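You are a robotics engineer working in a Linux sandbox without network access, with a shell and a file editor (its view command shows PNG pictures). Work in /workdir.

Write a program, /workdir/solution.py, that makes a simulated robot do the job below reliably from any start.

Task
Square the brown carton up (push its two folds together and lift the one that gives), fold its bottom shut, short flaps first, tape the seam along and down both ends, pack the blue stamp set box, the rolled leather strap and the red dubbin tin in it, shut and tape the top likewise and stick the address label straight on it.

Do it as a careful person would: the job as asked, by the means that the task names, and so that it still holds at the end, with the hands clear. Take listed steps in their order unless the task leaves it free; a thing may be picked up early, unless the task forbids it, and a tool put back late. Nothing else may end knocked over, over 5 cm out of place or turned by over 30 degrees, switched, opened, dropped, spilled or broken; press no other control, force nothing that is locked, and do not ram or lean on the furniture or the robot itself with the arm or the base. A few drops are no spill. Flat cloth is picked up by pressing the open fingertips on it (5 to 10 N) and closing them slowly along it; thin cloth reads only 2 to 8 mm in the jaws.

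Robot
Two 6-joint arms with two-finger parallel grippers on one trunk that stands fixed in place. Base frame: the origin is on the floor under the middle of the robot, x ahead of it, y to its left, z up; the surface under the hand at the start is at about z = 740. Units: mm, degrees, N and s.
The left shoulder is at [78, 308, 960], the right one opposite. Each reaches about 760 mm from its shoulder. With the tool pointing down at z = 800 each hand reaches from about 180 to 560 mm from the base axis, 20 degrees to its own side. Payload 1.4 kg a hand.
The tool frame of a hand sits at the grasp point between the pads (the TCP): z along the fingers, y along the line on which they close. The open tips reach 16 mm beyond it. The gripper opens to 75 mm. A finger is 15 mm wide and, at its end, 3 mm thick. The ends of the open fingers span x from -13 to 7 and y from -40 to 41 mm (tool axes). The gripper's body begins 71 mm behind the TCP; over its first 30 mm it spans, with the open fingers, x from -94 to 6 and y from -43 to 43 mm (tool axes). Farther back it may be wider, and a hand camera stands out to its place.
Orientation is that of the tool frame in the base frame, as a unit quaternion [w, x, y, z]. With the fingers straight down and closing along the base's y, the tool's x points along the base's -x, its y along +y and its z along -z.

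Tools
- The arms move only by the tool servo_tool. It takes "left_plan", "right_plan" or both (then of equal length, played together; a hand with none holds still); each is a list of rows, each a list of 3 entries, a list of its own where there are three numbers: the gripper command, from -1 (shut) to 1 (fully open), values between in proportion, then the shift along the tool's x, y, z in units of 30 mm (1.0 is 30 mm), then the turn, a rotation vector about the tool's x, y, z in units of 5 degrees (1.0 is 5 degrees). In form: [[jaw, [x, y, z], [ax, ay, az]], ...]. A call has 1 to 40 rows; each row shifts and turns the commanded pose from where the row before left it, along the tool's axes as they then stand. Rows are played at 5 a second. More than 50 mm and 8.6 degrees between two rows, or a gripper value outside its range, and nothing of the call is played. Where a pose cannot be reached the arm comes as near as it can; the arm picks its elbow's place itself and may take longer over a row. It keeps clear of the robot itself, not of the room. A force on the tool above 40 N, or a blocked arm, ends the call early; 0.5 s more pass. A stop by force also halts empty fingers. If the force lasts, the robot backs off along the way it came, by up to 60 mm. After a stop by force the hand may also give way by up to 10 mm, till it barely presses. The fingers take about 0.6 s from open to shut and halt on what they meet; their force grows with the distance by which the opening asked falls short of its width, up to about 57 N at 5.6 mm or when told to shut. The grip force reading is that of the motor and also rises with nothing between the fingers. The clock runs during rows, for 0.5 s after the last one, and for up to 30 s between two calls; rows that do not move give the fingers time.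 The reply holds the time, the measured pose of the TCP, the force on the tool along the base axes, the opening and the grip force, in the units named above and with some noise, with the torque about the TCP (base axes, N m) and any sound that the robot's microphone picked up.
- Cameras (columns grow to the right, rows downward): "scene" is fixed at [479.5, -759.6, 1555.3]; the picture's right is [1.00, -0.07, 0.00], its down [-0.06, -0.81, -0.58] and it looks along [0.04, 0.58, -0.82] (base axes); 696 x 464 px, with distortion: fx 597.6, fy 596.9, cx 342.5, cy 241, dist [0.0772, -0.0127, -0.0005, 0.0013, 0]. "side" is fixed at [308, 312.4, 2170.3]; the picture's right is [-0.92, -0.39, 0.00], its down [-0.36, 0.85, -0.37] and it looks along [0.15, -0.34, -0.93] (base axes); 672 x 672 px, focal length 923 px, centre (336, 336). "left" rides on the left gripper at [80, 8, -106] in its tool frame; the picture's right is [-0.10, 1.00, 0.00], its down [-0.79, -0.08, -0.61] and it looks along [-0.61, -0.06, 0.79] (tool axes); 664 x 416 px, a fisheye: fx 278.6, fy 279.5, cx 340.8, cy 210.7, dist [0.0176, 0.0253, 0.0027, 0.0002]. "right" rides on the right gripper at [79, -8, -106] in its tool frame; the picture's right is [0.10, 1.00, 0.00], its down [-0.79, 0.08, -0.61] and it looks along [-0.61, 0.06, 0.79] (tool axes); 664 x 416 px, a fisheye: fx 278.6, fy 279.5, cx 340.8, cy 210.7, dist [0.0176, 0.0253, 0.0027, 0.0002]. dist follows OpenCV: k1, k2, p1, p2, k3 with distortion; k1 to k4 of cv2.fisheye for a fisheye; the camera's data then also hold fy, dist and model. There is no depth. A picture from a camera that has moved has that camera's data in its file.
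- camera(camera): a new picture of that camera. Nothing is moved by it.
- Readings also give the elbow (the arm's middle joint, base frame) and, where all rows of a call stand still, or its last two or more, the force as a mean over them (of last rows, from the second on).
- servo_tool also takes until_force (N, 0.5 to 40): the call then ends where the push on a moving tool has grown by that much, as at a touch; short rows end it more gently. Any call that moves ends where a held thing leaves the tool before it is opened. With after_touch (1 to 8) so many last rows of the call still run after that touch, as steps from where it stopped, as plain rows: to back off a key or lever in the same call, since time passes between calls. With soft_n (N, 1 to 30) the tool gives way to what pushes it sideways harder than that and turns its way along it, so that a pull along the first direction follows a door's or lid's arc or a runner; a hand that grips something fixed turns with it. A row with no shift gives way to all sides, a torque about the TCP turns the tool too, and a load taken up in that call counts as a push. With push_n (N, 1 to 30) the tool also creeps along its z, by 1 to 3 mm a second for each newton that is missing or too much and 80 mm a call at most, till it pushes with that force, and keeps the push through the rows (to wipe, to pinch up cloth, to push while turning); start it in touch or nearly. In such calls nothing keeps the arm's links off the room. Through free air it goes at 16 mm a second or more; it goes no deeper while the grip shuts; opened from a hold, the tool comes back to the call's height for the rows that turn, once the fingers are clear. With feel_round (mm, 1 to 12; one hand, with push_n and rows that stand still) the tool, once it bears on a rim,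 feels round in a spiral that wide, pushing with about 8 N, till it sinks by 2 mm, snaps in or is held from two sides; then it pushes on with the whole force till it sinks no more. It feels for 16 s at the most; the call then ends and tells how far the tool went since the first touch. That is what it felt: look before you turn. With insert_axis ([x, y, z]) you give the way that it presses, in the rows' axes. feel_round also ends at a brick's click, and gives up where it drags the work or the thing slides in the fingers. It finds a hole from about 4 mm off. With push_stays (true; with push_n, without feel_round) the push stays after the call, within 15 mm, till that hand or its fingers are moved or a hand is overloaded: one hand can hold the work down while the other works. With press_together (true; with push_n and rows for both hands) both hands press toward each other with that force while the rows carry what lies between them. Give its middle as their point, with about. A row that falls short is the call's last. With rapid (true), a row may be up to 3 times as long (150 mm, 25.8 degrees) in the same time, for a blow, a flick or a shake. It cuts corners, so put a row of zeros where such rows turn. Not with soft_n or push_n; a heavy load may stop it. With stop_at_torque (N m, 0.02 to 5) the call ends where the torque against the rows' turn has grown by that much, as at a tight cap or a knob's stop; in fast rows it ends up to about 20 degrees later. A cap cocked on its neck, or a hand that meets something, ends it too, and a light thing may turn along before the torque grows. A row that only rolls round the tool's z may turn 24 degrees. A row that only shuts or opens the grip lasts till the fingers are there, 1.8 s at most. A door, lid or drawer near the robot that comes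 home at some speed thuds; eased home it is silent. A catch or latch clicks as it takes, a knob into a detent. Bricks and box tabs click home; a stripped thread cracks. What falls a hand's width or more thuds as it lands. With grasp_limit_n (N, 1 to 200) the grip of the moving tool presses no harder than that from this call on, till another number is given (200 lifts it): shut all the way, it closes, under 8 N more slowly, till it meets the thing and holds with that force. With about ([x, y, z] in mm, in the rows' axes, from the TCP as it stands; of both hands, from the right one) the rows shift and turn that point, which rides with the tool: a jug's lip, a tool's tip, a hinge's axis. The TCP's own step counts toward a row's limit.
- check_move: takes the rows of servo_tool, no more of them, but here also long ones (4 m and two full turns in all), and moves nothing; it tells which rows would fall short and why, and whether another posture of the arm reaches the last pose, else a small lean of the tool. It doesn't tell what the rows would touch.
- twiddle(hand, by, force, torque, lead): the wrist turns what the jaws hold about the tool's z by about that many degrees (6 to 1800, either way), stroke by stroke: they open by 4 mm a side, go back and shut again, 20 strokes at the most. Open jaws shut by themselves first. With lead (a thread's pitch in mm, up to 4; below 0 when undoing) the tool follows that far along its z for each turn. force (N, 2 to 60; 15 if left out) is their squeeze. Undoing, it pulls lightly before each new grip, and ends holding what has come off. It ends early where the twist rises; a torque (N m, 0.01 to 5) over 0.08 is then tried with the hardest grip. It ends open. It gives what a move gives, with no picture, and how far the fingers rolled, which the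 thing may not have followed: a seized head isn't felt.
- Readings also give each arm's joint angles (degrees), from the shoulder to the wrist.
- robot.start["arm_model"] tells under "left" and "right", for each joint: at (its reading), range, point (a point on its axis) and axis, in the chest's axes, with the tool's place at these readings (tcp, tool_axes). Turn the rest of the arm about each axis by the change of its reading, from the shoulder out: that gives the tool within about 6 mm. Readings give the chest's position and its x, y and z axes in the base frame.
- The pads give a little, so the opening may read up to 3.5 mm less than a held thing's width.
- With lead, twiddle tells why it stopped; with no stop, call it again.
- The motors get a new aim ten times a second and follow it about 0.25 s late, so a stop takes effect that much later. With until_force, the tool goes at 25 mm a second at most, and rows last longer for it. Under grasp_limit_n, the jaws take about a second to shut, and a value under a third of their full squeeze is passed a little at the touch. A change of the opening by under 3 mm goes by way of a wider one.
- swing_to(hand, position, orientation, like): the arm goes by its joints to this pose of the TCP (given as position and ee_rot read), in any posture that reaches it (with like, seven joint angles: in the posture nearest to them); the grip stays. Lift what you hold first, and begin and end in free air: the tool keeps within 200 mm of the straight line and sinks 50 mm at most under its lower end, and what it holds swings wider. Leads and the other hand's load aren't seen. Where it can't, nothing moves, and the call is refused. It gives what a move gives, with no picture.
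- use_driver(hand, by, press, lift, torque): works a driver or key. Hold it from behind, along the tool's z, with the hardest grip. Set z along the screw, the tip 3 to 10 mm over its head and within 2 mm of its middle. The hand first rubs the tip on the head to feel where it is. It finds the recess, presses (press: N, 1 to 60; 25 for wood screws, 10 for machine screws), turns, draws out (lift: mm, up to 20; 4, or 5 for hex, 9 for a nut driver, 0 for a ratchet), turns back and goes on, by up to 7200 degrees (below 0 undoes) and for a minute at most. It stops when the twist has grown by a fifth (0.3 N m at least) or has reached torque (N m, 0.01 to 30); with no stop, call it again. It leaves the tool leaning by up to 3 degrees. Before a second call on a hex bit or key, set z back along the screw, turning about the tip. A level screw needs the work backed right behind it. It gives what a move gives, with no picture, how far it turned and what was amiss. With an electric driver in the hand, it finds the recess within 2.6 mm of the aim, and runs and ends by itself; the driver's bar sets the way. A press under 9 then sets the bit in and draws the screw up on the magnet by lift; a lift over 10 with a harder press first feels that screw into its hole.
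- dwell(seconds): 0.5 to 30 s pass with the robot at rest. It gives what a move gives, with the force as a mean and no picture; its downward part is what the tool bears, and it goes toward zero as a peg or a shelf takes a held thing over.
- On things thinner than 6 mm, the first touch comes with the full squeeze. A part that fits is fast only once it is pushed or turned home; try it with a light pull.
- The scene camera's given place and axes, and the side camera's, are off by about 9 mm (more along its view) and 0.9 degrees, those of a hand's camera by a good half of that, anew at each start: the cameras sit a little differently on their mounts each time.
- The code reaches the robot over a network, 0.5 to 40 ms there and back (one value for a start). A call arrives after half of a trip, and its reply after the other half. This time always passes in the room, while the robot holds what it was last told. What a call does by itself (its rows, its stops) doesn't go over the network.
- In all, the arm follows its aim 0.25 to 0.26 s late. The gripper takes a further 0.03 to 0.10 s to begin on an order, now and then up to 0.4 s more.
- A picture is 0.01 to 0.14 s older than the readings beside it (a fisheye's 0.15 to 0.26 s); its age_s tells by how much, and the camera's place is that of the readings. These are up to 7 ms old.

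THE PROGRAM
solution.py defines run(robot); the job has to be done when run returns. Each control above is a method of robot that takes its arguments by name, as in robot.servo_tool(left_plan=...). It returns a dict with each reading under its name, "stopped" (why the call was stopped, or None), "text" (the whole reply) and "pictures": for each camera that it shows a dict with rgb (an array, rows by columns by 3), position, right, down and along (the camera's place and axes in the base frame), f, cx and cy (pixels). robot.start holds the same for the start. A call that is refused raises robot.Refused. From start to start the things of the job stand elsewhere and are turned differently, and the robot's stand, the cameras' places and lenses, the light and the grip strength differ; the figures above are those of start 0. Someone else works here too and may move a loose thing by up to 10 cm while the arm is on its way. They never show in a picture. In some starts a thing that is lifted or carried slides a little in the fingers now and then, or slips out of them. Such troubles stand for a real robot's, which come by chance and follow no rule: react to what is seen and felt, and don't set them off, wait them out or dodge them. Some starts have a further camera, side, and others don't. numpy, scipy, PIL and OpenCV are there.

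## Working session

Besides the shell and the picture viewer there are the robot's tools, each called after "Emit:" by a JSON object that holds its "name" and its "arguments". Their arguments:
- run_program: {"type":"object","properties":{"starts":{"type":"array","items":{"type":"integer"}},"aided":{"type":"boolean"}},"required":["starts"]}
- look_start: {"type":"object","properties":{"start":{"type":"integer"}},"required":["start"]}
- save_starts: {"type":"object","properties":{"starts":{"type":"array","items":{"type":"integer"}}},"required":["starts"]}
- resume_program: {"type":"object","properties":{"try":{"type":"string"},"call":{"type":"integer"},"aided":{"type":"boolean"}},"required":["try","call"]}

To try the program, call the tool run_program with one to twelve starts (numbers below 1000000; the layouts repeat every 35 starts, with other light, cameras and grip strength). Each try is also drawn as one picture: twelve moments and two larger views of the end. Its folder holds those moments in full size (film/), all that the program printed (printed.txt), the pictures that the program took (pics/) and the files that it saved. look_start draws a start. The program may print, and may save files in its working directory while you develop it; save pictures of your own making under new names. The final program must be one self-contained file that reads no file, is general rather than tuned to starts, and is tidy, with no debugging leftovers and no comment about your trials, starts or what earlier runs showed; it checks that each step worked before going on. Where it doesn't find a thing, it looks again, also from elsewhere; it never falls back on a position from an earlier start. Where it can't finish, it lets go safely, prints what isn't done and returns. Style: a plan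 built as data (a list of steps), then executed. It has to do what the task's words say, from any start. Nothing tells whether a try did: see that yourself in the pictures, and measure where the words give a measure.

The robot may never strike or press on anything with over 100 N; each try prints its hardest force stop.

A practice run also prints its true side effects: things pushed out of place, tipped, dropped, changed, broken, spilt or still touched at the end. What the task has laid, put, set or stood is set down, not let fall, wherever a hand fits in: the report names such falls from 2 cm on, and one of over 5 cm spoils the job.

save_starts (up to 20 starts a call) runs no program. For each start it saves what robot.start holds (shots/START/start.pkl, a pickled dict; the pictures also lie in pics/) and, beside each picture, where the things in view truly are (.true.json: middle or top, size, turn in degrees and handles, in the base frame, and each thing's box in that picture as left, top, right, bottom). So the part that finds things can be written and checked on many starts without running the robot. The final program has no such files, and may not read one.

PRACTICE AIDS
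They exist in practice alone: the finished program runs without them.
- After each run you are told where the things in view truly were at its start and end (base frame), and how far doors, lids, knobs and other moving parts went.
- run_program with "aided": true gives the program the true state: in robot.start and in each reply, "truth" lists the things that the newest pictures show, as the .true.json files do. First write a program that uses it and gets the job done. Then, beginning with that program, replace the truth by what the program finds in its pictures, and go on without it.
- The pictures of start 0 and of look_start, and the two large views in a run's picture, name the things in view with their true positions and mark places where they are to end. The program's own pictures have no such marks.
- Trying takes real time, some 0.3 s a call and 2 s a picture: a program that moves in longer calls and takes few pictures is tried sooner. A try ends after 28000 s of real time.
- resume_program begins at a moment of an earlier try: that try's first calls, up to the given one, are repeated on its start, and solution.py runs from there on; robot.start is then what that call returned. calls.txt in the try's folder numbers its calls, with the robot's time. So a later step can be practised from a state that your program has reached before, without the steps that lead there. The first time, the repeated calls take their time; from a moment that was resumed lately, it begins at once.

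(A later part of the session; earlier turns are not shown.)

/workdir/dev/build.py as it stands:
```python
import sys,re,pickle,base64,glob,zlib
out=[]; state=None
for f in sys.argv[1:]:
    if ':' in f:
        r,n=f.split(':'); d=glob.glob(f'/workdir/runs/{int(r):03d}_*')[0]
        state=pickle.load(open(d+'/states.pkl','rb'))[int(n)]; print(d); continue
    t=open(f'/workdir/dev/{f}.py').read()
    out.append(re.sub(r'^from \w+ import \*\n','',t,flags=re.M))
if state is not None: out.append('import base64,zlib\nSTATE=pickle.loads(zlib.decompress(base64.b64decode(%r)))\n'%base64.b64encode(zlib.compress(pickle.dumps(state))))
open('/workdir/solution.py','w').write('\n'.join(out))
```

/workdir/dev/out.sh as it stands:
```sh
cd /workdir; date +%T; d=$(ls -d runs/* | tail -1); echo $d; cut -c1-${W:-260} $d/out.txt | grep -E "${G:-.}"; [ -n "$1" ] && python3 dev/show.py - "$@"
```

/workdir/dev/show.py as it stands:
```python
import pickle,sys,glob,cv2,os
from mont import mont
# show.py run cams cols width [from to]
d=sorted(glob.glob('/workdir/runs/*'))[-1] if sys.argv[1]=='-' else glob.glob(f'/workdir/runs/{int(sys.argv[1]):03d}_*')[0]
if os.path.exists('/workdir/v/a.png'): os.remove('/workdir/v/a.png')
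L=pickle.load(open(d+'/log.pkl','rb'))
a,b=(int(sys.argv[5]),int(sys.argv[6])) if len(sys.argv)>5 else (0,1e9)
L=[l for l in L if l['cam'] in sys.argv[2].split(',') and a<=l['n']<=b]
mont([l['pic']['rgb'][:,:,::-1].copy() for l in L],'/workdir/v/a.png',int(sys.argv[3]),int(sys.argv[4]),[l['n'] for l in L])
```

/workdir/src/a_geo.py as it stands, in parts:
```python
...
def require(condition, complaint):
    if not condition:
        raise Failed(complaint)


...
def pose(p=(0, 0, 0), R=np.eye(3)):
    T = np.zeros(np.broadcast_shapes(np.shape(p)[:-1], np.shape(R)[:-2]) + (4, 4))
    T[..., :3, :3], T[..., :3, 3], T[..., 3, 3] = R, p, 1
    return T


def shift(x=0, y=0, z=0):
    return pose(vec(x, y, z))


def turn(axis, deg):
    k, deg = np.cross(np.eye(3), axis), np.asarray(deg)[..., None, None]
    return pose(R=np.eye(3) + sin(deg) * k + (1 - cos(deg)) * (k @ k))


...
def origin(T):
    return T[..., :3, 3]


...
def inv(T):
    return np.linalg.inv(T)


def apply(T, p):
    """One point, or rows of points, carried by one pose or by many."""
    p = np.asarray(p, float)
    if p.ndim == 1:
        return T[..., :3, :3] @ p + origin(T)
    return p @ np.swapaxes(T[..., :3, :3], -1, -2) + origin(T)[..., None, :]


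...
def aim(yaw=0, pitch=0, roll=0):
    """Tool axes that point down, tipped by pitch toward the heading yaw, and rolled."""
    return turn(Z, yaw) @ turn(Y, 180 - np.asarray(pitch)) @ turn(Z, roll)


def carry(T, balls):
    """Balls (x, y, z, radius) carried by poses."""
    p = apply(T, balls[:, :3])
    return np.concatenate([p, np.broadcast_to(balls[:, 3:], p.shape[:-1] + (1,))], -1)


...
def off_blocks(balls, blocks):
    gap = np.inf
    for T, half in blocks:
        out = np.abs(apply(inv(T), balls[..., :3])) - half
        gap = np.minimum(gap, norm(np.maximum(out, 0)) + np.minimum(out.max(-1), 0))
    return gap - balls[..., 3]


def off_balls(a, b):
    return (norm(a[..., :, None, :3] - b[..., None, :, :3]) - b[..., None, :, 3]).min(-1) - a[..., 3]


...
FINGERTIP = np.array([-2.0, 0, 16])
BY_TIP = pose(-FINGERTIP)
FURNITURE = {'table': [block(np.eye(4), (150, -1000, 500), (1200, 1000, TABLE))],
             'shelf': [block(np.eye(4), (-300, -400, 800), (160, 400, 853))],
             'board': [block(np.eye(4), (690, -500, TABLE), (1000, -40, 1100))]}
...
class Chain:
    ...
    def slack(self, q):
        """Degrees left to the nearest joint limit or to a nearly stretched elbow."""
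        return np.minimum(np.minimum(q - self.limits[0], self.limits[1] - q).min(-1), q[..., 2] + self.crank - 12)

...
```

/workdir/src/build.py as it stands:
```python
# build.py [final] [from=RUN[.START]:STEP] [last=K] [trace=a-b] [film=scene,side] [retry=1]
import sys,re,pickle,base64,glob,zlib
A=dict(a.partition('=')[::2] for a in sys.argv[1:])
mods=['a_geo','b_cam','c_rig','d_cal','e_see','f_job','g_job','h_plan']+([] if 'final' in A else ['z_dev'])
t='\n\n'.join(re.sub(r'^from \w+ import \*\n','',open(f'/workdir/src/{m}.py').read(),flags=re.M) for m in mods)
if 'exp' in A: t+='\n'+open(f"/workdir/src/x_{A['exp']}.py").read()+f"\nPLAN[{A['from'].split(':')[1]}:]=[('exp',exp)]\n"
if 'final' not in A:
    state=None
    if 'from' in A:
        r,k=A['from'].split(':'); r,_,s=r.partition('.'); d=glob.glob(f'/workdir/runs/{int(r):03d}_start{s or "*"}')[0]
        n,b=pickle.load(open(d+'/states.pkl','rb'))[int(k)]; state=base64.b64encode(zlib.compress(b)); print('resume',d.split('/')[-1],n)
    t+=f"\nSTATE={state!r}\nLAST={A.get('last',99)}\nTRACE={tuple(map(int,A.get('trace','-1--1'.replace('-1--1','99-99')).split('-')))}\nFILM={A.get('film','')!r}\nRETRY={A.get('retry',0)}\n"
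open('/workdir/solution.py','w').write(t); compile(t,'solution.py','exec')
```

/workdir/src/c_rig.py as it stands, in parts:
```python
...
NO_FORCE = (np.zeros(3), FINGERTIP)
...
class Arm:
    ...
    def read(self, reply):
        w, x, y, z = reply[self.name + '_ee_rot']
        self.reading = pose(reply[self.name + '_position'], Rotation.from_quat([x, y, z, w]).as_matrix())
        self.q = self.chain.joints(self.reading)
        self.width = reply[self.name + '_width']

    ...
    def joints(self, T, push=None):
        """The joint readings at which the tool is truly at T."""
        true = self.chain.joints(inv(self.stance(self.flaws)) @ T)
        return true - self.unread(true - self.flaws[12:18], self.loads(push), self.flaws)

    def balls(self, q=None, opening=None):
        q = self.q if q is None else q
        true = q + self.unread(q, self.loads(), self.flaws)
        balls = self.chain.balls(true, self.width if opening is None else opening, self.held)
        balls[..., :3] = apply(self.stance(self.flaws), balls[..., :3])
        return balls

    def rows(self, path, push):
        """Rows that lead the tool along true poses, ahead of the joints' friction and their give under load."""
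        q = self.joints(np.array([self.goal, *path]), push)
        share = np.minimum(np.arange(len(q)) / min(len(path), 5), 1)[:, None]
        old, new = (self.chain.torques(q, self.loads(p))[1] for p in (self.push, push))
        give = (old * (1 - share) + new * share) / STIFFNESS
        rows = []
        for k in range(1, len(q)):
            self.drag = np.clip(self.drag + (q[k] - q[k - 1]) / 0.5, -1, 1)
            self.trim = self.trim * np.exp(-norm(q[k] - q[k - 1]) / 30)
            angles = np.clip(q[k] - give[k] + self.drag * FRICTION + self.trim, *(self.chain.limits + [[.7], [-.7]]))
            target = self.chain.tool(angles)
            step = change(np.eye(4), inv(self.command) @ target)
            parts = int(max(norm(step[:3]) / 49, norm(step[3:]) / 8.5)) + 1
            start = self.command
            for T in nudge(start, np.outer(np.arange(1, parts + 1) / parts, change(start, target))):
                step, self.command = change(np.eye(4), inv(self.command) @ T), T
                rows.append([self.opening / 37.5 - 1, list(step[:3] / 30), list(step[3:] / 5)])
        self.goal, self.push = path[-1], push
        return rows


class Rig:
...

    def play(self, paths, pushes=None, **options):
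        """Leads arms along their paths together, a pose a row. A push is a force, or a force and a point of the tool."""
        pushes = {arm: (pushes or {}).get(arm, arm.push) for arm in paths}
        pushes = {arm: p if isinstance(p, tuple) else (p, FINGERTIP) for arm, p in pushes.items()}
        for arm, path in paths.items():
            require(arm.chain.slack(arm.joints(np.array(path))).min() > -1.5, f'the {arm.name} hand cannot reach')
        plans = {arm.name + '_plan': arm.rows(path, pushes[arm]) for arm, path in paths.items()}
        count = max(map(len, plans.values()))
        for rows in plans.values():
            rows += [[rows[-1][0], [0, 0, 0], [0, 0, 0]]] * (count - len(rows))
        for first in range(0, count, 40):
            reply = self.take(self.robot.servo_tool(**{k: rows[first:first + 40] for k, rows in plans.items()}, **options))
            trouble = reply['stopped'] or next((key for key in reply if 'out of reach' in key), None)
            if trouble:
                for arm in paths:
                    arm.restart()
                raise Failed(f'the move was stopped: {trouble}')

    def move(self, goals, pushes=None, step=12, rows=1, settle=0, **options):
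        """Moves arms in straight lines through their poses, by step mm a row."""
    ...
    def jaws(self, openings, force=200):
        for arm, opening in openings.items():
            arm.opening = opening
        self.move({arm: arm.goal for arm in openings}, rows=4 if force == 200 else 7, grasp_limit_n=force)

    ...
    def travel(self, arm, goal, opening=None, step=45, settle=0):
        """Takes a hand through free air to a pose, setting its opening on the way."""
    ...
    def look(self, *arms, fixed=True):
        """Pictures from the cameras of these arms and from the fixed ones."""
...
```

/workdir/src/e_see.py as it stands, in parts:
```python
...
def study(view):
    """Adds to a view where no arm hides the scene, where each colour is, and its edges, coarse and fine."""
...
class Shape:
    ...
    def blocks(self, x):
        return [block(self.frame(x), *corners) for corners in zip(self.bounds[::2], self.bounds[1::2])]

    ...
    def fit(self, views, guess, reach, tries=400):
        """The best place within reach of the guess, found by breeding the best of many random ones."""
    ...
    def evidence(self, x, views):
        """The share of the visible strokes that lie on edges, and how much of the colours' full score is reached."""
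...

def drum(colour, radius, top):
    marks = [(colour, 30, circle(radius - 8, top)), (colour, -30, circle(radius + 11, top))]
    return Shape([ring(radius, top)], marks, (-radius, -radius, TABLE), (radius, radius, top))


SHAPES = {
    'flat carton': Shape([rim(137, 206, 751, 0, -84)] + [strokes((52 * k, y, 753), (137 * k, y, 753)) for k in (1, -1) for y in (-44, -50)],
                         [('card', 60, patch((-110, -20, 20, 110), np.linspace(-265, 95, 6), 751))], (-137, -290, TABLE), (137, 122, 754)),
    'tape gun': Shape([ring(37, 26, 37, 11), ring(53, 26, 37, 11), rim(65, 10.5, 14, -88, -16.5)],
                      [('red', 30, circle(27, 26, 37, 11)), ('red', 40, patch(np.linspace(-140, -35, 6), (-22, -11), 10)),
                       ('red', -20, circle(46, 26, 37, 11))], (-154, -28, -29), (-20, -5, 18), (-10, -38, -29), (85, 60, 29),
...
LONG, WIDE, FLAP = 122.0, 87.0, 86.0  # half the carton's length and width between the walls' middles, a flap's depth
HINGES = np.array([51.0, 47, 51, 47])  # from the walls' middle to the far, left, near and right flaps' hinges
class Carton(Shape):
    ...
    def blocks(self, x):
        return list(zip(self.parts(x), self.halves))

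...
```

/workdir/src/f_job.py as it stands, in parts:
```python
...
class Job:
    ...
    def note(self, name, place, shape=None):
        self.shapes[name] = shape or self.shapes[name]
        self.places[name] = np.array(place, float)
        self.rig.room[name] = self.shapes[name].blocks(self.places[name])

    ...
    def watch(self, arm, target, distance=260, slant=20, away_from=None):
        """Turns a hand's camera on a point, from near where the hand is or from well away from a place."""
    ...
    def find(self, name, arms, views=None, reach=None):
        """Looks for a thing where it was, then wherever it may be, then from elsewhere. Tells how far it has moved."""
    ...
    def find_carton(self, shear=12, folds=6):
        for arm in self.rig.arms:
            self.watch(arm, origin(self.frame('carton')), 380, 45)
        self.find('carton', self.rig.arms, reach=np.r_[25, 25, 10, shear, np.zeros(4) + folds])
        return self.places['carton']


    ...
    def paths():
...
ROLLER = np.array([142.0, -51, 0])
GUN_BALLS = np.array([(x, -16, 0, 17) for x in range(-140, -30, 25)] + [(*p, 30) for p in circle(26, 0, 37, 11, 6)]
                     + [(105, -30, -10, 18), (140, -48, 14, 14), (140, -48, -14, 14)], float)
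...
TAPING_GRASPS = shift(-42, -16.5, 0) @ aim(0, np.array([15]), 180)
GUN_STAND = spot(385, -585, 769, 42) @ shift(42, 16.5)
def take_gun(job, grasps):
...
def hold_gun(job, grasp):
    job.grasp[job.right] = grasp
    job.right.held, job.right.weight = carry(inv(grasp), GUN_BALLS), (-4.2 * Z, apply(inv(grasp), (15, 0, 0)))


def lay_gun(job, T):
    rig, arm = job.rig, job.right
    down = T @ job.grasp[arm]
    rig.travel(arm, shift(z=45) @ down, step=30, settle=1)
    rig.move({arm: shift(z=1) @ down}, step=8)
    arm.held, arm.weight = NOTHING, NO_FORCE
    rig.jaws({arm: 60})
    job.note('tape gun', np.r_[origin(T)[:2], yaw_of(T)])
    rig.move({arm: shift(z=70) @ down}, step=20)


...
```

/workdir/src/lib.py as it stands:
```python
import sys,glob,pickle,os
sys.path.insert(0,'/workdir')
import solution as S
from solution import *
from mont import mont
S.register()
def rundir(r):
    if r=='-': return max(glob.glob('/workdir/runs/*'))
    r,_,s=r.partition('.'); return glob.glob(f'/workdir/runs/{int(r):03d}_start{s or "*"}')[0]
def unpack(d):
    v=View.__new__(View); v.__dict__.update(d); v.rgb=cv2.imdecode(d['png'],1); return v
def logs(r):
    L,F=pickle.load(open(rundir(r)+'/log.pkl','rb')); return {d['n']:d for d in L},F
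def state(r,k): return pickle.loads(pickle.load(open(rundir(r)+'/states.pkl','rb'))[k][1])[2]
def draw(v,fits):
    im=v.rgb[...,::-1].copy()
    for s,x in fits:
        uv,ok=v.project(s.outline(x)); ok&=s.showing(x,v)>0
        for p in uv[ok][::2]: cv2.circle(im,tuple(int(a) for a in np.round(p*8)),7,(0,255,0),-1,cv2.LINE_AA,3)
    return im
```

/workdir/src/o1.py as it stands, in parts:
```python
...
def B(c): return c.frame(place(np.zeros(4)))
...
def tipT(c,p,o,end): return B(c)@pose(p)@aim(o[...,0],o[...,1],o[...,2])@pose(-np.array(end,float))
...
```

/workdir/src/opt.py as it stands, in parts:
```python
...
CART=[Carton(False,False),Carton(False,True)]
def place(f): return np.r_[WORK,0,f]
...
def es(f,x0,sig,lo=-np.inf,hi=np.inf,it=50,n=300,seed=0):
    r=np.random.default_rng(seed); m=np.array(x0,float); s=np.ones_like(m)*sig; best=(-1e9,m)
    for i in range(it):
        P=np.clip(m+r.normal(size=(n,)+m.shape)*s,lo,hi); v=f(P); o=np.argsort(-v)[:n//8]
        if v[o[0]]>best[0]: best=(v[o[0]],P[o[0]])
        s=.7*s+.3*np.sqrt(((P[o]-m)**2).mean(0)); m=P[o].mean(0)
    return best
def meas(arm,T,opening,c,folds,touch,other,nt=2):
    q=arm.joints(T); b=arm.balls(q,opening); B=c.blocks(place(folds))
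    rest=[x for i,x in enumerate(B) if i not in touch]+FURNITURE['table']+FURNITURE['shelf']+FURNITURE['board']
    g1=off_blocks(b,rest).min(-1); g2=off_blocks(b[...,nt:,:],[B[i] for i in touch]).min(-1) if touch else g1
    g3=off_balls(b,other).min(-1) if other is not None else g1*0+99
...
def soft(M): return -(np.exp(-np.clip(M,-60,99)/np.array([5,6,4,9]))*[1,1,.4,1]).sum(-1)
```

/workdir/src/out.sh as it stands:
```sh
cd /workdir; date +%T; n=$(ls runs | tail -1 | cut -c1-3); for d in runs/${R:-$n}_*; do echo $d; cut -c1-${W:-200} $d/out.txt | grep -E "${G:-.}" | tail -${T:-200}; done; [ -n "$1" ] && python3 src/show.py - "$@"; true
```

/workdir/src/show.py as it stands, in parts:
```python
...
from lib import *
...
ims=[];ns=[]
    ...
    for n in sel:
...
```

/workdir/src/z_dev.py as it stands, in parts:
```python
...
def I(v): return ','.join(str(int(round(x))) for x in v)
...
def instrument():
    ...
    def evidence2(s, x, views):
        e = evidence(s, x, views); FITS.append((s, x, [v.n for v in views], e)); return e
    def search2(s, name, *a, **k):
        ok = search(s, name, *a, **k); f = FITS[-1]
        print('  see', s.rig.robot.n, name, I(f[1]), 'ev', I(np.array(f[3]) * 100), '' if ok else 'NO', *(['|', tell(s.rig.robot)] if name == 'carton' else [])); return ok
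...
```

```bash
cd /workdir; cat dev/e18.py; grep -vE "settled" runs/028_start1/printed.txt | sed -E 's/ q \[.*//; s/gun \[.*//' | cut -c1-150 | head -50
```

```text
from rig0 import *
def exp(g):
    Q=dict(quiet=True); B=g.mem['B']
    W=B@pose([0,-124,0],turn(Z,90)); R=lambda s,z,l:W@lean(s,z,l)@g.mem['F']
    P=lambda a,b:{'right':np.r_[W[:3,:3]@[a,0,b],apply(inv(g.mem['F']),ROLLER)]}
    def see(fix=False,*c):
        g.look('scene',*c); G=g.gun(); D=inv(W)@G
        print('   roller',I(apply(D,ROLLER)),'axis',I(D[[0,2],2]*57),'lean',round(np.degrees(np.arctan2(-D[0,0],-D[2,0]))))
        if fix: g.mem['F']=inv(G)@g.read('right')
    S=pose([-20,-130,0])
    g.move(left=S@g.des['left'],right=pose([0,-20,30])@S@R(-25,-50,-10),step=8,push={'left':[0,-3,-9]}); g.move(push={'left':[0,0,-12]},**Q); g.look('side','scene')
    c=g.truth['brown carton']; B=pose([*c['centre'][:2],929],turn(Z,c['yaw']+90))@pose([87,-2,0]); g.mem['B']=B; W=B@pose([0,-124,0],turn(Z,90))
    see(True); l=-15
    g.move(right=R(-25,-55,l),settle=2,**Q); see(True)
    g.move(right=R(-18,-55,l),settle=1,**Q); g.mark('before')
    g.move(right=R(-12,-55,l),step=4,push=P(6,0))
    g.move(right=R(-12,-10,l),step=4,push=P(6,2)); see()
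    g.move(right=R(-12,0,l),step=4,push=P(1,3),**Q)
    g.move(right=R(-10,26,l),step=4,push=P(0,3)); see(); g.mark('above')
    g.move(right=R(20,22,0),step=4,push=P(3,0)); see()
    g.move(right=R(35,12,5),step=3,push=P(3,-6)); see()
    g.move(right=R(100,12,5),step=4); see(); g.mark('third')
    g.move(left=up(g.des['left'],30),push={'left':0*Z},step=6,**Q); see()
    g.move(left=pose([350,400,1000],O(0,40)),**Q)
    g.move(right=R(225,12,30),step=6); see(); g.mark('end')
    g.move(right=R(250,12,40),step=4,push=P(3,-2),**Q)
    g.move(right=R(266,0,50),step=4,push=P(1,-3)); see()
    g.move(right=R(260,-12,50),step=4,push=P(-2,-3),**Q)
    g.move(right=R(260,-55,50),step=4); see(); g.mark('down')
    for l in (40,30,20,10):
        g.move(right=R(262+(40-l)*.4,-55,l),step=4,deg=3); see()
    g.move(right=R(300,-40,10),step=4,push=P(0,0)); g.move(right=R(300,60,10),step=8); see(False,'side'); g.mark()
```

```bash
cd /workdir; ls runs/028_start1; grep -vE "settled" runs/028_start1/out.txt | sed -E 's/ q \[.*//; s/gun \[.*//; s/ +/ /g; s/ (baw|rw|ltf|rtf|lbf|rbf|batf|ftf)=[-0-9]+//g' | cut -c1-110 | sed -n 12,70p; grep -n "def lean" -A4 dev/rig0.py
```

```text
calls.txt
film
film.png
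log.pkl
out.txt
pics
printed.txt
solution.py
states.pkl
track.pkl
 LOOK 243 gun 414,-348,1055 y78 t93
 roller -1,-6,5 axis -3,-3 lean -17
245 r 421,-342,1137 e 2,4,19 1,-5,1 F 0,0,-5 w 22
 LOOK 246 gun 415,-350,1097 y71 t95
 roller -5,-13,45 axis -2,-5 lean -16
MARK above 247
248 r 426,-258,1137 e 2,13,8 4,-2,3 F -1,0,-6 w 22
 LOOK 249 gun 418,-274,1100 y66 t92
 roller 43,-5,32 axis -3,-2 lean -4
 !! [('heard', 'rip')]
250 r 426,-229,1116 e 0,11,-5 4,1,3 F 0,0,1 w 22
 LOOK 251 babf=90 gun 416,-248,1082 y-127 t89
 roller 56,5,10 axis -3,1 lean 2
 !! [('heard', 'rip, rip')]
252 r 431,-170,1116 e 0,5,-4 2,0,1 F -3,-4,0 w 22
 LOOK 253 gun 420,-191,1083 y-107 t89
 roller 110,5,10 axis -2,1 lean 3
MARK third 254
 LOOK 256 gun 421,-189,1083 y-105 t89
 roller 112,5,10 axis -4,1 lean 3
 !! [('heard', 'rip, rip, rip, rip, rip')]
258 r 446,41,1109 e 1,15,-3 7,-1,3 F -1,-3,-5 w 22
 LOOK 259 gun 435,10,1082 y-92 t90
 roller 257,-1,2 axis -2,0 lean 24
MARK end 260
262 r 453,129,1071 e 1,7,2 6,-1,1 F -2,-5,-4 w 22
 LOOK 263 gun 440,90,1056 y-94 t90
 roller 285,0,-10 axis 0,0 lean 44
265 r 452,112,1010 e 0,-4,-4 0,0,-1 F -1,0,-3 w 22
 LOOK 266 ton 338,-130,876 y-94 t90 gun 435,75,1000 y-96 t89
 roller 256,9,-59 axis 2,1 lean 50
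MARK down 267
268 r 449,88,1024 e 0,-4,-8 -2,1,-2 F 2,3,-5 w 22
 LOOK 269 ton 337,-135,876 y-94 t90 gun 433,52,1007 y-97 t89
 roller 252,9,-62 axis 2,1 lean 42
270 r 448,63,1037 e 1,-4,-7 -3,1,-1 F 2,3,-5 w 22
 LOOK 271 ton 336,-142,876 y-94 t90 gun 433,30,1015 y-98 t88
 roller 252,9,-61 axis 1,2 lean 33
272 r 445,34,1042 e -1,-6,-10 -4,2,-1 F 1,3,-4 w 22
 LOOK 273 ton 335,-156,876 y-94 t90 gun 430,5,1015 y-100 t88
 roller 249,10,-64 axis 1,2 lean 25
274 r 442,6,1042 e -2,-7,-12 -5,2,-1 F 1,3,-4 w 22
 LOOK 275 ton 332,-175,876 y-95 t90 gun 428,-19,1012 y-102 t88
 roller 248,10,-67 axis 2,2 lean 16
 !! [('heard', 'snap')]
276 r 446,41,1074 e 1,1,4 1,-1,0 F -2,-3,-5 w 22
277 r 448,43,1172 e 2,3,2 1,-1,0 F 0,0,-4 w 22
 LOOK 279 gun 436,21,1137 y-93 t90
 roller 305,0,60 axis 0,0 lean 10
MARK 280
18:def lean(s,z,l):
19-    c,n=np.cos(np.radians(l)),np.sin(np.radians(l))
20-    return pose([s,0,z],np.column_stack([[-n,0,-c],[-c,0,n],[0,1,0]]))@pose(-ROLLER)
21-class Rig:
22-    def __init__(s, robot):
```

```bash
cd /workdir; cat > src/o3.py <<'E'
from o1 import *
G=TAPING_GRASPS[0]; right.held=carry(inv(G),GUN_BALLS)
def gun(c,s,z,l): return B(c)@shift(0,s,53+z)@turn(X,-l)@turn(Y,-90)@turn(Z,180)@pose(-ROLLER)@G
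K=[(-165,-55,-15),(-136,-55,-15),(-131,14,-10),(-25,12,5),(40,12,20),(105,12,35),(134,8,46),(136,-55,48),(140,-55,20),(175,-45,10),(175,50,10)]
for c in CART:
    T=np.array([gun(c,*k) for k in K]); q=right.joints(T); print(I(right.chain.slack(q)),'|',I(off_blocks(right.balls(q,22),sum(FURNITURE.values(),[])).min(-1)),'|',I(off_blocks(right.balls(q,22)[:,-16:],c.blocks(place([90]*4))).min(-1)))
    ob=right.balls(q[3:],22).reshape(-1,4)
    st=left.balls(left.joints(tipT(c,np.array([0,50,54]),np.array([-90,45,0]),FINGERTIP)),75); print('straddle',round(off_balls(st,right.balls(q[3],22)).min()))
    def M(P): return meas(left,tipT(c,np.c_[P[:,:2],np.full(len(P),54)],P[:,2:],FINGERTIP),0,c,[90]*4,list(range(12)),ob,4)
    for ro in (0,70):
        v,P=es(lambda P:soft(M(P))-((P[:,1]-40)/150)**2-((P[:,3])/150)**2,[62,60,-120,45,ro],20,[40,-20,-200,0,-180],[68,105,0,80,180],it=20,n=100)
        print(round(v,2),I(P),I(M(P[None])[0]))
E
python3 src/o3.py
```

```text
29,30,33,55,56,51,46,40,42,45,67 | 41,56,63,129,176,191,188,125,124,133,228 | 110,88,136,129,130,126,133,91,72,85,172
straddle 66
-0.24 68,73,-111,58,-40 30,112,19,29
-0.25 68,74,-112,58,-41 31,112,19,30
29,30,33,50,38,35,37,31,27,29,47 | 38,38,63,106,107,107,104,41,40,49,144 | 110,88,136,129,130,126,133,91,72,85,172
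straddle 66
-0.21 68,54,-118,61,-43 23,90,18,34
-0.21 68,56,-118,62,-44 25,89,17,35
```

```bash
cd /workdir; python3 - <<'E'
s=open('src/c_rig.py').read()
s=s.replace("    def rows(self, path, push):","    def rows(self, path, push, opening):")
s=s.replace("        rows = []\n        for k in range(1, len(q)):","        jaw, rows = np.linspace(self.opening, opening, len(q)) / 37.5 - 1, []\n        for k in range(1, len(q)):")
s=s.replace("rows.append([self.opening / 37.5 - 1,","rows.append([jaw[k],")
s=s.replace("self.goal, self.push = path[-1], push\n","self.goal, self.push, self.opening = path[-1], push, opening\n")
s=s.replace("def play(self, paths, pushes=None, **options):","def play(self, paths, pushes=None, openings=None, **options):")
s=s.replace("        plans = {arm.name + '_plan': arm.rows(path, pushes[arm]) for arm, path in paths.items()}",
"        openings = {arm: (openings or {}).get(arm, arm.opening) for arm in paths}\n        plans = {arm.name + '_plan': arm.rows(path, pushes[arm], openings[arm]) for arm, path in paths.items()}")
open('src/c_rig.py','w').write(s)
s=open('src/e_see.py').read()
s=s.replace('''def drum(colour''','''class Held(Shape):
    """A thing in the jaws, placed by how far it has slid along the tool's x and z and turned between the pads."""

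    def __init__(self, shape, tool, grasp):
        vars(self).update(vars(shape), tool=tool, grasp=grasp)

    def frame(self, x):
        return self.tool @ shift(x[..., 0], 0, x[..., 1]) @ turn(Y, x[..., 2]) @ inv(self.grasp)


def drum(colour''')
open('src/e_see.py','w').write(s)
s=open('src/f_job.py').read()
s=s.replace('''def lay_gun(job, T):
    rig, arm = job.rig, job.right
''','''def check_gun(job):
    """Sees how the gun now sits in the jaws."""
    arm = job.right
    views = [study(v) for v in job.rig.look(arm, fixed=False)]
    require(arm.width > 15, 'the tape gun has slipped out')
    shape = Held(SHAPES['tape gun'], arm.here, job.grasp[arm])
    place = shape.fit(views, np.zeros(3), (15, 6, 10))
    if shape.evidence(place, views)[0] > 0.42:
        hold_gun(job, inv(shape.frame(place)) @ arm.here)


def lay_gun(job, T):
    rig, arm = job.rig, job.right
    check_gun(job)
''')
open('src/f_job.py','w').write(s)
s=open('src/z_dev.py').read()
s=s.replace("FITS.append((s, x, [v.n for v in views], e)); return e","FITS.append((s, x, [v.n for v in views], e))\n        if isinstance(s, Held): print('  held', views[0].n, x, I(np.array(e) * 100))\n        return e")
open('src/z_dev.py','w').write(s)
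E
cat > src/dry_extra.py <<'E'
S.check_gun=lambda job:None
E
cat > src/g_job.py <<'E'
from f_job import *
# ------------------------------------------------------------------------------------------ folding and taping

FAR, LEFT, NEAR, RIGHT = range(4)
TOP = HINGES[FAR] + 2


def on_flap(box, side, fold, depth, along, hand, force):
    """The pose and the push of a hand whose fingertip bears on an upper flap, or is 12 mm off it without force."""
    flap = turn(Z, 90 * side) @ shift((WIDE, LONG)[side % 2], along, HINGES[side]) @ turn(Y, -fold)
    return box @ pose(apply(flap, (3 if force else 15, 0, depth))) @ hand, (-force * (box @ flap)[:3, 0], origin(inv(hand)))


def press(job, touches, **options):
    job.rig.move({arm: T for arm, (T, _) in touches.items()}, {arm: push for arm, (_, push) in touches.items()}, **options)


def has_arrived(arm, within):
    return abs(origin(arm.here)[2] - origin(arm.goal)[2]) < within


def fold_shut(job):
    """Folds the short flaps, then the long ones, and leaves the left hand holding them down.

    The left jaws straddle the far flap: one finger keeps the left flap down while the other draws the far flap over it.
    """
    rig, left, right, box = job.rig, job.left, job.right, job.frame('carton')
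    job.find_carton(folds=6)
    box = job.frame('carton')

    def fork(fold, force, roll=15, opening=70, depth=50):
        return on_flap(box, LEFT, fold, depth, -45, aim(-90, 66, roll) @ shift(-5, opening / 2 + 2, -15), force)

    def shorts(fold, force):
        hand = aim(30, 42 - 0.31 * fold, 112) @ BY_TIP
        return {left: fork(fold, 1.1 * force), right: on_flap(box, RIGHT, fold, 56, -3, hand, force)}

    def near(fold, force):
        return on_flap(box, NEAR, fold, 58, 0, aim(18, 62 - 0.3 * fold, 38) @ BY_TIP, force)

    def astride(fold, force):
        return on_flap(box, FAR, fold, 48, 45, aim(-90, 45) @ shift(-5, -39, -15), force)

    def folded(*folds):
        job.note('carton', np.r_[job.places['carton'][:3], 0, folds])
    for (arm, (T, _)), opening in zip(shorts(0, 0).items(), (70, 0)):
        rig.travel(arm, pose(box[:3, 1] * (25 if arm is left else -20)) @ T, opening)
    press(job, shorts(0, 0), settle=1)
    for fold, force in ((0, 0.2), (25, 1.5), (50, 3), (72, 3.5), (95, 3.5)):
        press(job, shorts(fold, force), step=6)
    require(has_arrived(left, 8) and has_arrived(right, 8), 'the short flaps are not down')
    for roll, opening in ((42, 58), (42, 26)):
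        press(job, {left: fork(95, 5, roll, opening)}, openings={left: opening}, rows=7)
    folded(60, 90, 0, 90)
    rig.move({right: shift(z=22) @ right.goal}, {right: NO_FORCE})
    rig.travel(right, pose(-20 * box[:3, 0]) @ near(0, 0)[0])
    for fold, force in ((0, 0.2), (25, 2), (50, 4), (72, 4.5), (90, 8)):
        press(job, {right: near(fold, force)}, step=6)
    require(has_arrived(right, 9), 'the near flap is not down')
    rig.move({left: shift(z=8) @ left.goal @ shift(z=-95)}, {left: NO_FORCE})
    folded(30, 90, 90, 90)
    rig.travel(left, pose(25 * box[:3, 0] + 45 * Z) @ astride(25, 0)[0], 75)
    for fold, force in ((25, 0), (50, 2), (72, 4), (90, 12)):
        press(job, {left: astride(fold, force)}, step=7)
    rig.move({right: shift(z=30) @ right.goal}, {right: NO_FORCE, left: -13 * Z})
    folded(90, 90, 90, 90)
    require(has_arrived(left, 9), 'the long flaps are not down')


# The roller's way: place along the seam, height over the top, the gun's lean, and its push along and up.
TAPE_START = [(-165, -55, -15, 0, 0), (-146, -55, -15, 0, 0)]
TAPE_FIRST_HALF = [(-136, -55, -15, 6, 0), (-136, -12, -15, 6, 0), (-137, 3, -14, 1.5, 0), (-131, 15, -10, 0.5, 0),
                   (-112, 14, -5, 0, -2), (-104, 12, 0, 0, -6), (-10, 12, 8, 0, -6)]
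TAPE_SECOND_HALF = [(105, 12, 35, 0, -6), (124, 13, 42, 0, -2), (136, 9, 46, -0.5, -0.5), (138, -10, 48, -2, 0),
                    (136, -16, 48, -6, 0), (136, -55, 48, -6, 0)]
TAPE_CUT = [(138, -55, 30, -4, 0), (142, -55, 15, -3, 0), (175, -45, 10, 0, 0), (180, 50, 10, 0, 0)]


def tape_seam(job):
    rig, left, right = job.rig, job.left, job.right

    def roller(along, height, lean, forward, upward):
        box, grasp = job.frame('carton'), job.grasp[right]
        gun = box @ shift(0, along, TOP + height) @ turn(X, -lean) @ turn(Y, -90) @ turn(Z, 180) @ pose(-ROLLER)
        return gun @ grasp, (box[:3, :3] @ (0, forward, upward), apply(inv(grasp), ROLLER))

    def roll(way):
        rig.heard = ''
        for stop in way:
            press(job, {right: roller(*stop)}, step=6)
        return rig.heard
    job.watch(right, origin(job.frame('carton')), 330, 45)
    job.find('carton', [right], reach=(20, 20, 8, 0, 0, 0, 0, 0))
    take_gun(job, TAPING_GRASPS)
    rig.travel(right, roller(*TAPE_START[0])[0], step=30)
    check_gun(job)
    press(job, {right: roller(*TAPE_START[1])}, settle=3)
    require(roll(TAPE_FIRST_HALF).count('rip') > 3, 'the tape has not taken')
    box = job.frame('carton')
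    hold = box @ shift(66, 60, TOP + 3) @ aim(-118, 58, -42) @ BY_TIP
    rig.move({left: [shift(z=30) @ left.goal, shift(z=30) @ hold]}, {left: NO_FORCE}, openings={left: 0})
    rig.move({left: hold}, {left: -14 * Z}, step=6)
    require(roll(TAPE_SECOND_HALF).count('rip') > 4, 'the tape has not been laid to the end')
    require('snap' in roll(TAPE_CUT), 'the tape is not cut')
    rig.move({left: shift(z=40) @ hold}, {left: NO_FORCE})
    lay_gun(job, GUN_STAND)
E
cat > src/h_plan.py <<'E'
from g_job import *
# --------------------------------------------------------------------------------------------------- the plan

PLAN = [
    ('find the things', survey),
    ('square the carton up', square_up),
    ('lay the tape gun ready', park_gun),
    ('stand the carton bottom up', turn_over),
    ('fold the bottom shut', fold_shut),
    ('tape the bottom', tape_seam),
    ('lay the carton on its side', turn_over),
    ('stand the carton upright', turn_over),
    ('fold the top shut', fold_shut),
    ('tape the top', tape_seam),
]
E
sed -i "s/    rig, left, right, box = job.rig, job.left, job.right, job.frame('carton')/    rig, left, right = job.rig, job.left, job.right/" src/g_job.py
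python3 src/build.py; python3 src/dry.py 1 v | tail -22; python3 src/build.py from=34:4 last=5 trace=4-5 film=scene,side
```

```text
0 find the things 34 {'slack': (3, 'r', 957)}
    choose paths left 5 of 75 ease 24
    choose paths right 5 of 75 ease 25
    choose paths left 5 of 75 ease 24
    choose paths right 5 of 75 ease 25
1 square the carton up 74 {'slack': (11, 'r', 1052), 'room': (24, 'l', 1023)}
    choose way_in right 0 of 5 ease 25
    choose way_in right 0 of 5 ease 25
2 lay the tape gun ready 86 {'slack': (20, 'r', 499), 'room': (35, 'r', 1104)}
    choose turn_over left 19 of 108 ease 25
    choose turn_over right 17 of 28 ease 10
3 stand the carton bottom up 111 {'slack': (14, 'r', 499), 'room': (22, 'r', 499)}
1 FAIL 4 Failed('the right hand cannot reach') ['fold_shut:1195', 'travel:492', 'route:457', 'req:30']
resume 034_start1 144
```

```bash
cd /workdir; sed -n 1195p solution.py; cat > src/o4.py <<'E'
from o1 import *
for c in CART:
  for o in ((30,42,112),(25,45,108),(20,45,105)):
    print(o,*[I(right.joints(B(c)@shift(0,-g)@inv(B(c))@on_flap(B(c),RIGHT,0,56,-3,aim(*o)@BY_TIP,0)[0])) for g in(0,20)])
  print(*[I(right.joints(B(c)@shift(-g)@inv(B(c))@on_flap(B(c),NEAR,0,58,0,aim(18,p,38)@BY_TIP,0)[0])) for g in(0,20) for p in (62,45)])
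print(right.chain.limits,right.chain.crank)
E
python3 src/o4.py
```

```text
        rig.travel(arm, pose(box[:3, 1] * (25 if arm is left else -20)) @ T, opening)
(30, 42, 112) -22,54,-55,83,42,33 -23,65,-76,95,42,31
(25, 45, 108) -22,45,-38,70,44,36 -24,52,-51,77,44,34
(20, 45, 105) -22,40,-29,62,43,39 -24,45,-39,67,43,37
-22,-7,34,29,56,-14 -14,-3,21,47,39,-15 -25,-9,35,35,58,-19 -17,-6,23,50,40,-19
(30, 42, 112) -22,51,-31,62,42,33 -23,57,-43,69,42,31
(25, 45, 108) -22,46,-21,52,44,36 -24,51,-30,57,44,34
(20, 45, 105) -22,42,-14,44,43,39 -24,46,-21,49,43,37
-22,1,47,8,56,-14 -14,1,36,27,39,-15 -25,-1,49,13,58,-19 -17,-1,38,30,40,-19
[[-148.  -88.  -88.  -88.  -88. -118.]
 [ 173.  118.   85.   88.   88.  118.]] 76.24063770657492
```

```bash
cd /workdir; sed -i 's/aim(30, 42 - 0.31 \* fold, 112)/aim(22, 45 - 0.32 * fold, 108)/' src/g_job.py; python3 src/build.py; python3 src/dry.py 1 v | tail -n +13; python3 src/build.py from=34:4 last=5 trace=4-5 film=scene,side
```

```text
1 FAIL 4 Failed('the left hand cannot reach') ['fold_shut:1210', 'travel:492', 'route:457', 'req:30']
resume 034_start1 144
```

```bash
cd /workdir; sed -i 's/aim(-90, 45) @ shift(-5, -39, -15)/aim(-90, 68 - 0.2 * fold) @ shift(-5, -39, -15)/' src/g_job.py; python3 src/build.py; python3 src/dry.py 1 v | tail -n +13; python3 src/build.py from=34:4 last=5 trace=4-5 film=scene,side
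```

```text
4 fold the bottom shut 155 {'slack': (13, 'r', 1203), 'room': (97, 'r', 499), 'arms': (32, 'l', 1163)}
    choose way_in right 0 of 1 ease 25
    choose way_in right 0 of 1 ease 25
1 FAIL 5 Failed('the left hand cannot reach') ['tape_seam:1249', 'move:412', 'play:386', 'req:30']
resume 034_start1 144
```

```bash
cd /workdir; sed -n 1249p solution.py; cat > src/o4.py <<'E'
from o1 import *
for c in CART:
  for p in (45,50,58): print(p,*[I(left.joints(shift(z=g)@on_flap(B(c),FAR,90,48,45,aim(-90,p)@shift(-5,-39,-15),1)[0])) for g in(0,30)])
  print(*[I(left.joints(B(c)@shift(66,60,TOP+g)@aim(-118,58,-42)@BY_TIP)) for g in(0,30)])
E
python3 src/o4.py
```

```text
    rig.move({left: [shift(z=30) @ left.goal, shift(z=30) @ hold]}, {left: NO_FORCE}, openings={left: 0})
45 -49,53,-47,39,-8,8 -49,57,-61,49,-8,8
50 -49,47,-32,25,-9,7 -49,47,-40,32,-9,7
58 -48,40,-15,7,-10,6 -48,39,-20,13,-10,6
-33,64,-59,42,-44,-4 -33,69,-76,54,-44,-4
45 -49,54,-30,20,-8,8 -49,53,-35,26,-8,8
50 -49,50,-20,9,-9,7 -49,48,-23,14,-9,7
58 -48,47,-7,-9,-10,6 -48,44,-9,-3,-10,6
-33,65,-42,23,-44,-4 -33,63,-45,29,-44,-4
```

```bash
cd /workdir; sed -i 's/shift(66, 60, TOP + 3) @ aim(-118, 58, -42)/shift(66, 78, TOP + 3) @ aim(-112, 61, -42)/; s/68 - 0.2 \* fold/70 - 0.18 * fold/' src/g_job.py; python3 src/build.py; python3 src/dry.py 1 v | tail -n +13 | grep -v way_in; python3 src/build.py from=34:4 last=5 trace=4-5 film=scene,side
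```

```text
4 fold the bottom shut 155 {'slack': (13, 'r', 1203), 'room': (97, 'r', 499), 'arms': (33, 'l', 1163)}
5 tape the bottom 226 {'slack': (27, 'r', 499), 'arms': (20, 'r', 499), 'room': (25, 'r', 1104)}
    choose turn_over left 91 of 108 ease 25
    choose turn_over right 13 of 28 ease 10
6 lay the carton on its side 254 {'slack': (11, 'r', 499), 'room': (32, 'r', 1080)}
    choose turn_over left 19 of 108 ease 19
    choose turn_over right 8 of 28 ease 3
7 stand the carton upright 280 {'slack': (17, 'r', 499), 'room': (19, 'l', 1080)}
8 fold the top shut 324 {'slack': (14, 'r', 499), 'room': (66, 'l', 1163), 'arms': (33, 'l', 1163)}
9 tape the top 395 {'slack': (27, 'r', 1163), 'arms': (29, 'r', 1163), 'room': (25, 'r', 1104)}
1 ok 395 s cpu 7
resume 034_start1 144
```

Emit:
{"name": "resume_program", "arguments": {"try": "034_start1", "call": 144, "aided": true}}

```text
start 1: the program ran to its end; ended at 202 s after 33 calls; force stops 0; side effects: prize carton is still touched; prize carton right bottom is still touched; prize carton left bottom is still touched; picture: runs/035_start1/film.png
truly, at the start (base frame, mm): brown carton middle [424.0, -41.0, 742.0], turned -84.0 degrees; blue stamp set box middle [429.0, 225.0, 762.0], turned -90.0 degrees; brown carton inside top [380.0, -46.0, 828.0], turned -84.0 degrees; rolled leather strap middle [341.0, 268.0, 760.0], turned -90.0 degrees; red dubbin tin middle [341.0, 182.0, 764.0], turned -90.0 degrees; address label middle [537.0, 193.0, 815.0], turned -89.0 degrees; brown carton left bottom flap middle [331.0, -15.0, 749.0], turned to 0.0 degrees (shut 90.0, open 0.0); brown carton front bottom flap middle [331.0, -51.0, 742.0], turned to 0.0 degrees (shut 90.0, open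 0.0); brown carton back bottom flap middle [348.0, -220.0, 752.0], turned to 0.0 degrees (shut 90.0, open 0.0); brown carton left wall middle [421.0, -7.0, 749.0], turned to 2.0 degrees (shut 90.0, open 0.0); brown carton right bottom flap middle [355.0, -254.0, 745.0], turned to -0.0 degrees (shut 90.0, open 0.0); brown carton back wall middle [441.0, -211.0, 752.0], turned to 178.0 degrees (shut 90.0, open 0.0); brown carton right wall middle [445.0, -246.0, 745.0], turned to 2.0 degrees (shut 90.0, open 0.0); brown carton left top flap middle [510.0, 2.0, 749.0], turned to 0.0 degrees (shut 90.0, open 0.0); brown carton front top flap middle [518.0, -32.0, 742.0], turned to 0.0 degrees (shut 90.0, open 0.0); brown carton back top flap middle [535.0, -201.0, 752.0], turned to 0.0 degrees (shut 90.0, open 0.0)
truly, at the end (base frame, mm): brown carton middle [418.0, -201.0, 876.0], turned -43.0 degrees; blue stamp set box middle [429.0, 225.0, 762.0], turned -90.0 degrees; brown carton inside top [477.0, -138.0, 921.0], turned -43.0 degrees; rolled leather strap middle [341.0, 268.0, 760.0], turned -90.0 degrees; red dubbin tin middle [341.0, 182.0, 764.0], turned -90.0 degrees; address label middle [537.0, 193.0, 815.0], turned -89.0 degrees; brown carton right bottom flap middle [590.0, -296.0, 966.0], turned to 2.8 degrees (shut 90.0, open 0.0); brown carton left bottom flap middle [415.0, -132.0, 966.0], turned to 3.0 degrees (shut 90.0, open 0.0); brown carton left wall middle [416.0, -130.0, 876.0], turned to 33.5 degrees (shut 90.0, open 0.0); brown carton right wall middle [590.0, -298.0, 876.0], turned to 33.5 degrees (shut 90.0, open 0.0); brown carton back bottom flap middle [589.0, -226.0, 970.0], turned to -1.1 degrees (shut 90.0, open 0.0); brown carton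 back wall middle [588.0, -227.0, 876.0], turned to 146.5 degrees (shut 90.0, open 0.0); brown carton front bottom flap middle [417.0, -202.0, 970.0], turned to -1.1 degrees (shut 90.0, open 0.0); brown carton left top flap middle [416.0, -130.0, 787.0], turned to 0.0 degrees (shut 90.0, open 0.0); brown carton right top flap middle [590.0, -298.0, 786.0], turned to -0.0 degrees (shut 90.0, open 0.0); brown carton back top flap middle [588.0, -227.0, 783.0], turned to -0.1 degrees (shut 90.0, open 0.0)
truly, parts that move: brown carton left bottom flap turns from 90 (shut) to 0 (open) degrees: 0 at the start, 0 to 7.2 on the way, 3 at the end; brown carton front bottom flap turns from 90 (shut) to 0 (open) degrees: 0 at the start, -2.2 to 0 on the way, -1.1 at the end; brown carton back bottom flap turns from 90 (shut) to 0 (open) degrees: 0 at the start, -1.2 to 0 on the way, -1.1 at the end; brown carton left wall turns from 90 (shut) to 0 (open) degrees: 2 at the start, 2 to 135 on the way, 33.5 at the end; brown carton right bottom flap turns from 90 (shut) to 0 (open) degrees: -0 at the start, -0 to 5.4 on the way, 2.8 at the end; brown carton back wall turns from 90 (shut) to 0 (open) degrees: 178 at the start, 45 to 178 on the way, 146.5 at the end; brown carton right wall turns from 90 (shut) to 0 (open) degrees: 2 at the start, 2 to 135 on the way, 33.5 at the end; brown carton left top flap turns from 90 (shut) to 0 (open) degrees: 0 at the start, 0 to 0 on the way, 0 at the end
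```

```bash
cd /workdir; sh src/out.sh
```

```text
20:48:32
runs/035_start1
  see 151 carton 483,-226,29,1,0,0,1,2 ev 60,0  | 400,-264,876 y-60 t90 lw=86
    154 press l e0,1,0,0,0,0 F-2,2,-1 w70 r e0,3,-2,1,1,0 F3,-2,0 w0 | 400,-264,876 y-60 t90 lw=86
    158 press l e0,1,3,0,0,0 F-2,2,2 w70 r e1,-1,1,0,-1,0 F4,-2,1 w0 | 400,-264,876 y-60 t90 lbf=2 lw=86
    161 press l e2,1,4,0,0,0 F-3,4,1 w70 r e-4,1,0,0,1,0 F3,-3,1 w0 | 411,-220,876 y-53 t90 fbf=-2 lbf=7 lw=56 rbf=5
    164 press l e-1,3,-5,0,1,1 F-4,3,-1 w70 r e-5,2,-2,0,1,0 F3,-2,1 w0 | 422,-209,876 y-46 t90 lbf=3 lw=40
    167 press l e-3,6,-11,2,2,1 F-3,2,0 w70 r e-3,0,-3,-1,1,0 F1,0,2 w0 | 418,-202,876 y-45 t90 lbf=2 lw=35
    170 press l e-4,9,-14,2,3,1 F0,1,2 w70 r e1,0,3,0,0,-1 F-3,-2,8 w0 | 418,-201,876 y-43 t90 lbf=3 lw=33 rbf=2
FAIL 172 Failed('the short flaps are not down') ['fold_shut:1199', 'require:22']
```

```bash
cd /workdir; cat > src/o4.py <<'E'
from o1 import *
def fork(c,a,ro,w): return on_flap(B(c),LEFT,a,52,-22,aim(-90,66,ro)@shift(-5,w/2+2,-15),1)[0]
K=[(0,0,0,0,75),(30,1,0,0,75),(60,1,0,0,75),(95,1,0,0,75),(95,1,58,35,40)]
for c in CART[:1]:
    b=left.balls(left.joints(fork(c,95,35,40)),40); print([round(off_blocks(b,[c.blocks(place([55,95,a,95]))[6]]).min()) for a in(20,35,50,65,80,90)],I(off_blocks(b,[c.blocks(place([55,95,0,95]))[4]])[:16]))
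def M(P):
    out=[]
    for c in CART:
      for a,f,far,ro,w in K:
        t=a/95; o=P[:,:3]*(1-t)+P[:,3:6]*t
        T=on_flap(B(c),RIGHT,a,56,24,np.eye(4),f)[0]@aim(*o.T)@BY_TIP
        out.append(meas(right,T,0,c,[far,a,0,a],[7],left.balls(left.joints(fork(c,a,ro,w)),w)))
    return np.stack(out,1)
for ro in (30,108):
    v,P=es(lambda P:soft(M(P)).sum(1)-(np.abs(P[:,:3]-P[:,3:6]).sum(1)/300)**2,[20,45,ro,20,30,ro],15,it=25,n=200)
    print(round(v,2),I(P),'|',*map(I,M(P[None])[0]))
E
python3 src/o4.py
```

```text
[16, 9, 0, 6, 3, 10] -7,30,-1,21,4,5,7,-5,20,12,21,14,27,19,46,40
-1.65 29,48,8,45,60,5 | 16,45,10,252 23,26,8,186 26,16,12,145 23,14,6,128 23,7,6,125 36,45,10,252 38,26,8,186 33,16,12,145 28,14,6,128 28,7,6,125
-1.67 17,34,110,40,42,145 | 14,45,11,211 22,23,9,167 25,13,13,142 25,14,7,128 25,7,7,125 35,45,11,211 40,23,9,167 42,13,13,142 40,14,7,128 40,7,7,125
```

```bash
cd /workdir; python3 - <<'E'
s=open('src/g_job.py').read()
s=s.replace("def fork(fold, force, roll=15, opening=70, depth=50):","def fork(fold, force, roll=0, opening=75):")
s=s.replace("fold, depth, -45, aim(-90, 66, roll)","fold, 50, -21, aim(-90, 69, roll)")
s=s.replace("aim(22, 45 - 0.32 * fold, 108)","aim(28 + 0.17 * fold, 48 + 0.11 * fold, 6)").replace("fold, 56, -3, hand","fold, 54, 26, hand")
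s=s.replace("(70, 0)):","(75, 0)):").replace("((42, 58), (42, 26))","((30, 70), (30, 41))")
open('src/g_job.py','w').write(s)
E
python3 src/build.py; python3 src/dry.py 1; python3 src/build.py from=34:4 last=5 trace=4-5 film=scene,side
```

```text
1 ok 388 s cpu 6
resume 034_start1 144
```

Emit:
{"name": "resume_program", "arguments": {"try": "034_start1", "call": 144, "aided": true}}

```text
start 1: the program ran to its end; ended at 229 s after 77 calls; force stops 0; side effects: prize carton back bottom is still touched; prize carton front bottom is still touched; picture: runs/036_start1/film.png
truly, at the start (base frame, mm): brown carton middle [424.0, -41.0, 742.0], turned -84.0 degrees; blue stamp set box middle [429.0, 225.0, 762.0], turned -90.0 degrees; brown carton inside top [380.0, -46.0, 828.0], turned -84.0 degrees; rolled leather strap middle [341.0, 268.0, 760.0], turned -90.0 degrees; red dubbin tin middle [341.0, 182.0, 764.0], turned -90.0 degrees; address label middle [537.0, 193.0, 815.0], turned -89.0 degrees; brown carton left bottom flap middle [331.0, -15.0, 749.0], turned to 0.0 degrees (shut 90.0, open 0.0); brown carton front bottom flap middle [331.0, -51.0, 742.0], turned to 0.0 degrees (shut 90.0, open 0.0); brown carton back bottom flap middle [348.0, -220.0, 752.0], turned to 0.0 degrees (shut 90.0, open 0.0); brown carton left wall middle [421.0, -7.0, 749.0], turned to 2.0 degrees (shut 90.0, open 0.0); brown carton right bottom flap middle [355.0, -254.0, 745.0], turned to -0.0 degrees (shut 90.0, open 0.0); brown carton back wall middle [441.0, -211.0, 752.0], turned to 178.0 degrees (shut 90.0, open 0.0); brown carton right wall middle [445.0, -246.0, 745.0], turned to 2.0 degrees (shut 90.0, open 0.0); brown carton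 left top flap middle [510.0, 2.0, 749.0], turned to 0.0 degrees (shut 90.0, open 0.0); brown carton front top flap middle [518.0, -32.0, 742.0], turned to 0.0 degrees (shut 90.0, open 0.0); brown carton back top flap middle [535.0, -201.0, 752.0], turned to 0.0 degrees (shut 90.0, open 0.0)
truly, at the end (base frame, mm): brown carton middle [408.0, -275.0, 876.0], turned -49.0 degrees; blue stamp set box middle [429.0, 225.0, 762.0], turned -90.0 degrees; brown carton inside top [473.0, -219.0, 921.0], turned -49.0 degrees; rolled leather strap middle [341.0, 268.0, 760.0], turned -90.0 degrees; red dubbin tin middle [341.0, 182.0, 764.0], turned -90.0 degrees; address label middle [537.0, 193.0, 815.0], turned -89.0 degrees; brown carton front bottom flap middle [436.0, -251.0, 949.0], turned to 59.4 degrees (shut 90.0, open 0.0); brown carton back bottom flap middle [529.0, -174.0, 967.0], turned to 21.7 degrees (shut 90.0, open 0.0); brown carton left bottom flap middle [422.0, -160.0, 924.0], turned to 88.4 degrees (shut 90.0, open 0.0); brown carton right bottom flap middle [526.0, -279.0, 925.0], turned to 87.5 degrees (shut 90.0, open 0.0); brown carton back wall middle [541.0, -164.0, 876.0], turned to 90.9 degrees (shut 90.0, open 0.0); brown carton left wall middle [395.0, -127.0, 876.0], turned to 89.1 degrees (shut 90.0, open 0.0); brown carton right wall middle [554.0, -312.0, 876.0], turned to 89.1 degrees (shut 90.0, open 0.0); brown carton front top flap middle [408.0, -276.0, 783.0], turned to -0.3 degrees (shut 90.0, open 0.0); brown carton back top flap middle [538.0, -166.0, 782.0], turned to 4.4 degrees (shut 90.0, open 0.0); brown carton left top flap middle [394.0, -127.0, 786.0], turned to 0.0 degrees (shut 90.0, open 0.0)
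truly, parts that move: brown carton left bottom flap turns from 90 (shut) to 0 (open) degrees: 0 at the start, 0 to 107 on the way, 88.4 at the end; brown carton front bottom flap turns from 90 (shut) to 0 (open) degrees: 0 at the start, -3.8 to 90.3 on the way, 59.4 at the end; brown carton back bottom flap turns from 90 (shut) to 0 (open) degrees: 0 at the start, -3.4 to 21.7 on the way, 21.7 at the end; brown carton left wall turns from 90 (shut) to 0 (open) degrees: 2 at the start, 2 to 89.7 on the way, 89.1 at the end; brown carton right bottom flap turns from 90 (shut) to 0 (open) degrees: -0 at the start, -0 to 101.4 on the way, 87.5 at the end; brown carton back wall turns from 90 (shut) to 0 (open) degrees: 178 at the start, 90.3 to 178 on the way, 90.9 at the end; brown carton right wall turns from 90 (shut) to 0 (open) degrees: 2 at the start, 2 to 89.7 on the way, 89.1 at the end; brown carton left top flap turns from 90 (shut) to 0 (open) degrees: 0 at the start, 0 to 0 on the way, 0 at the end
```

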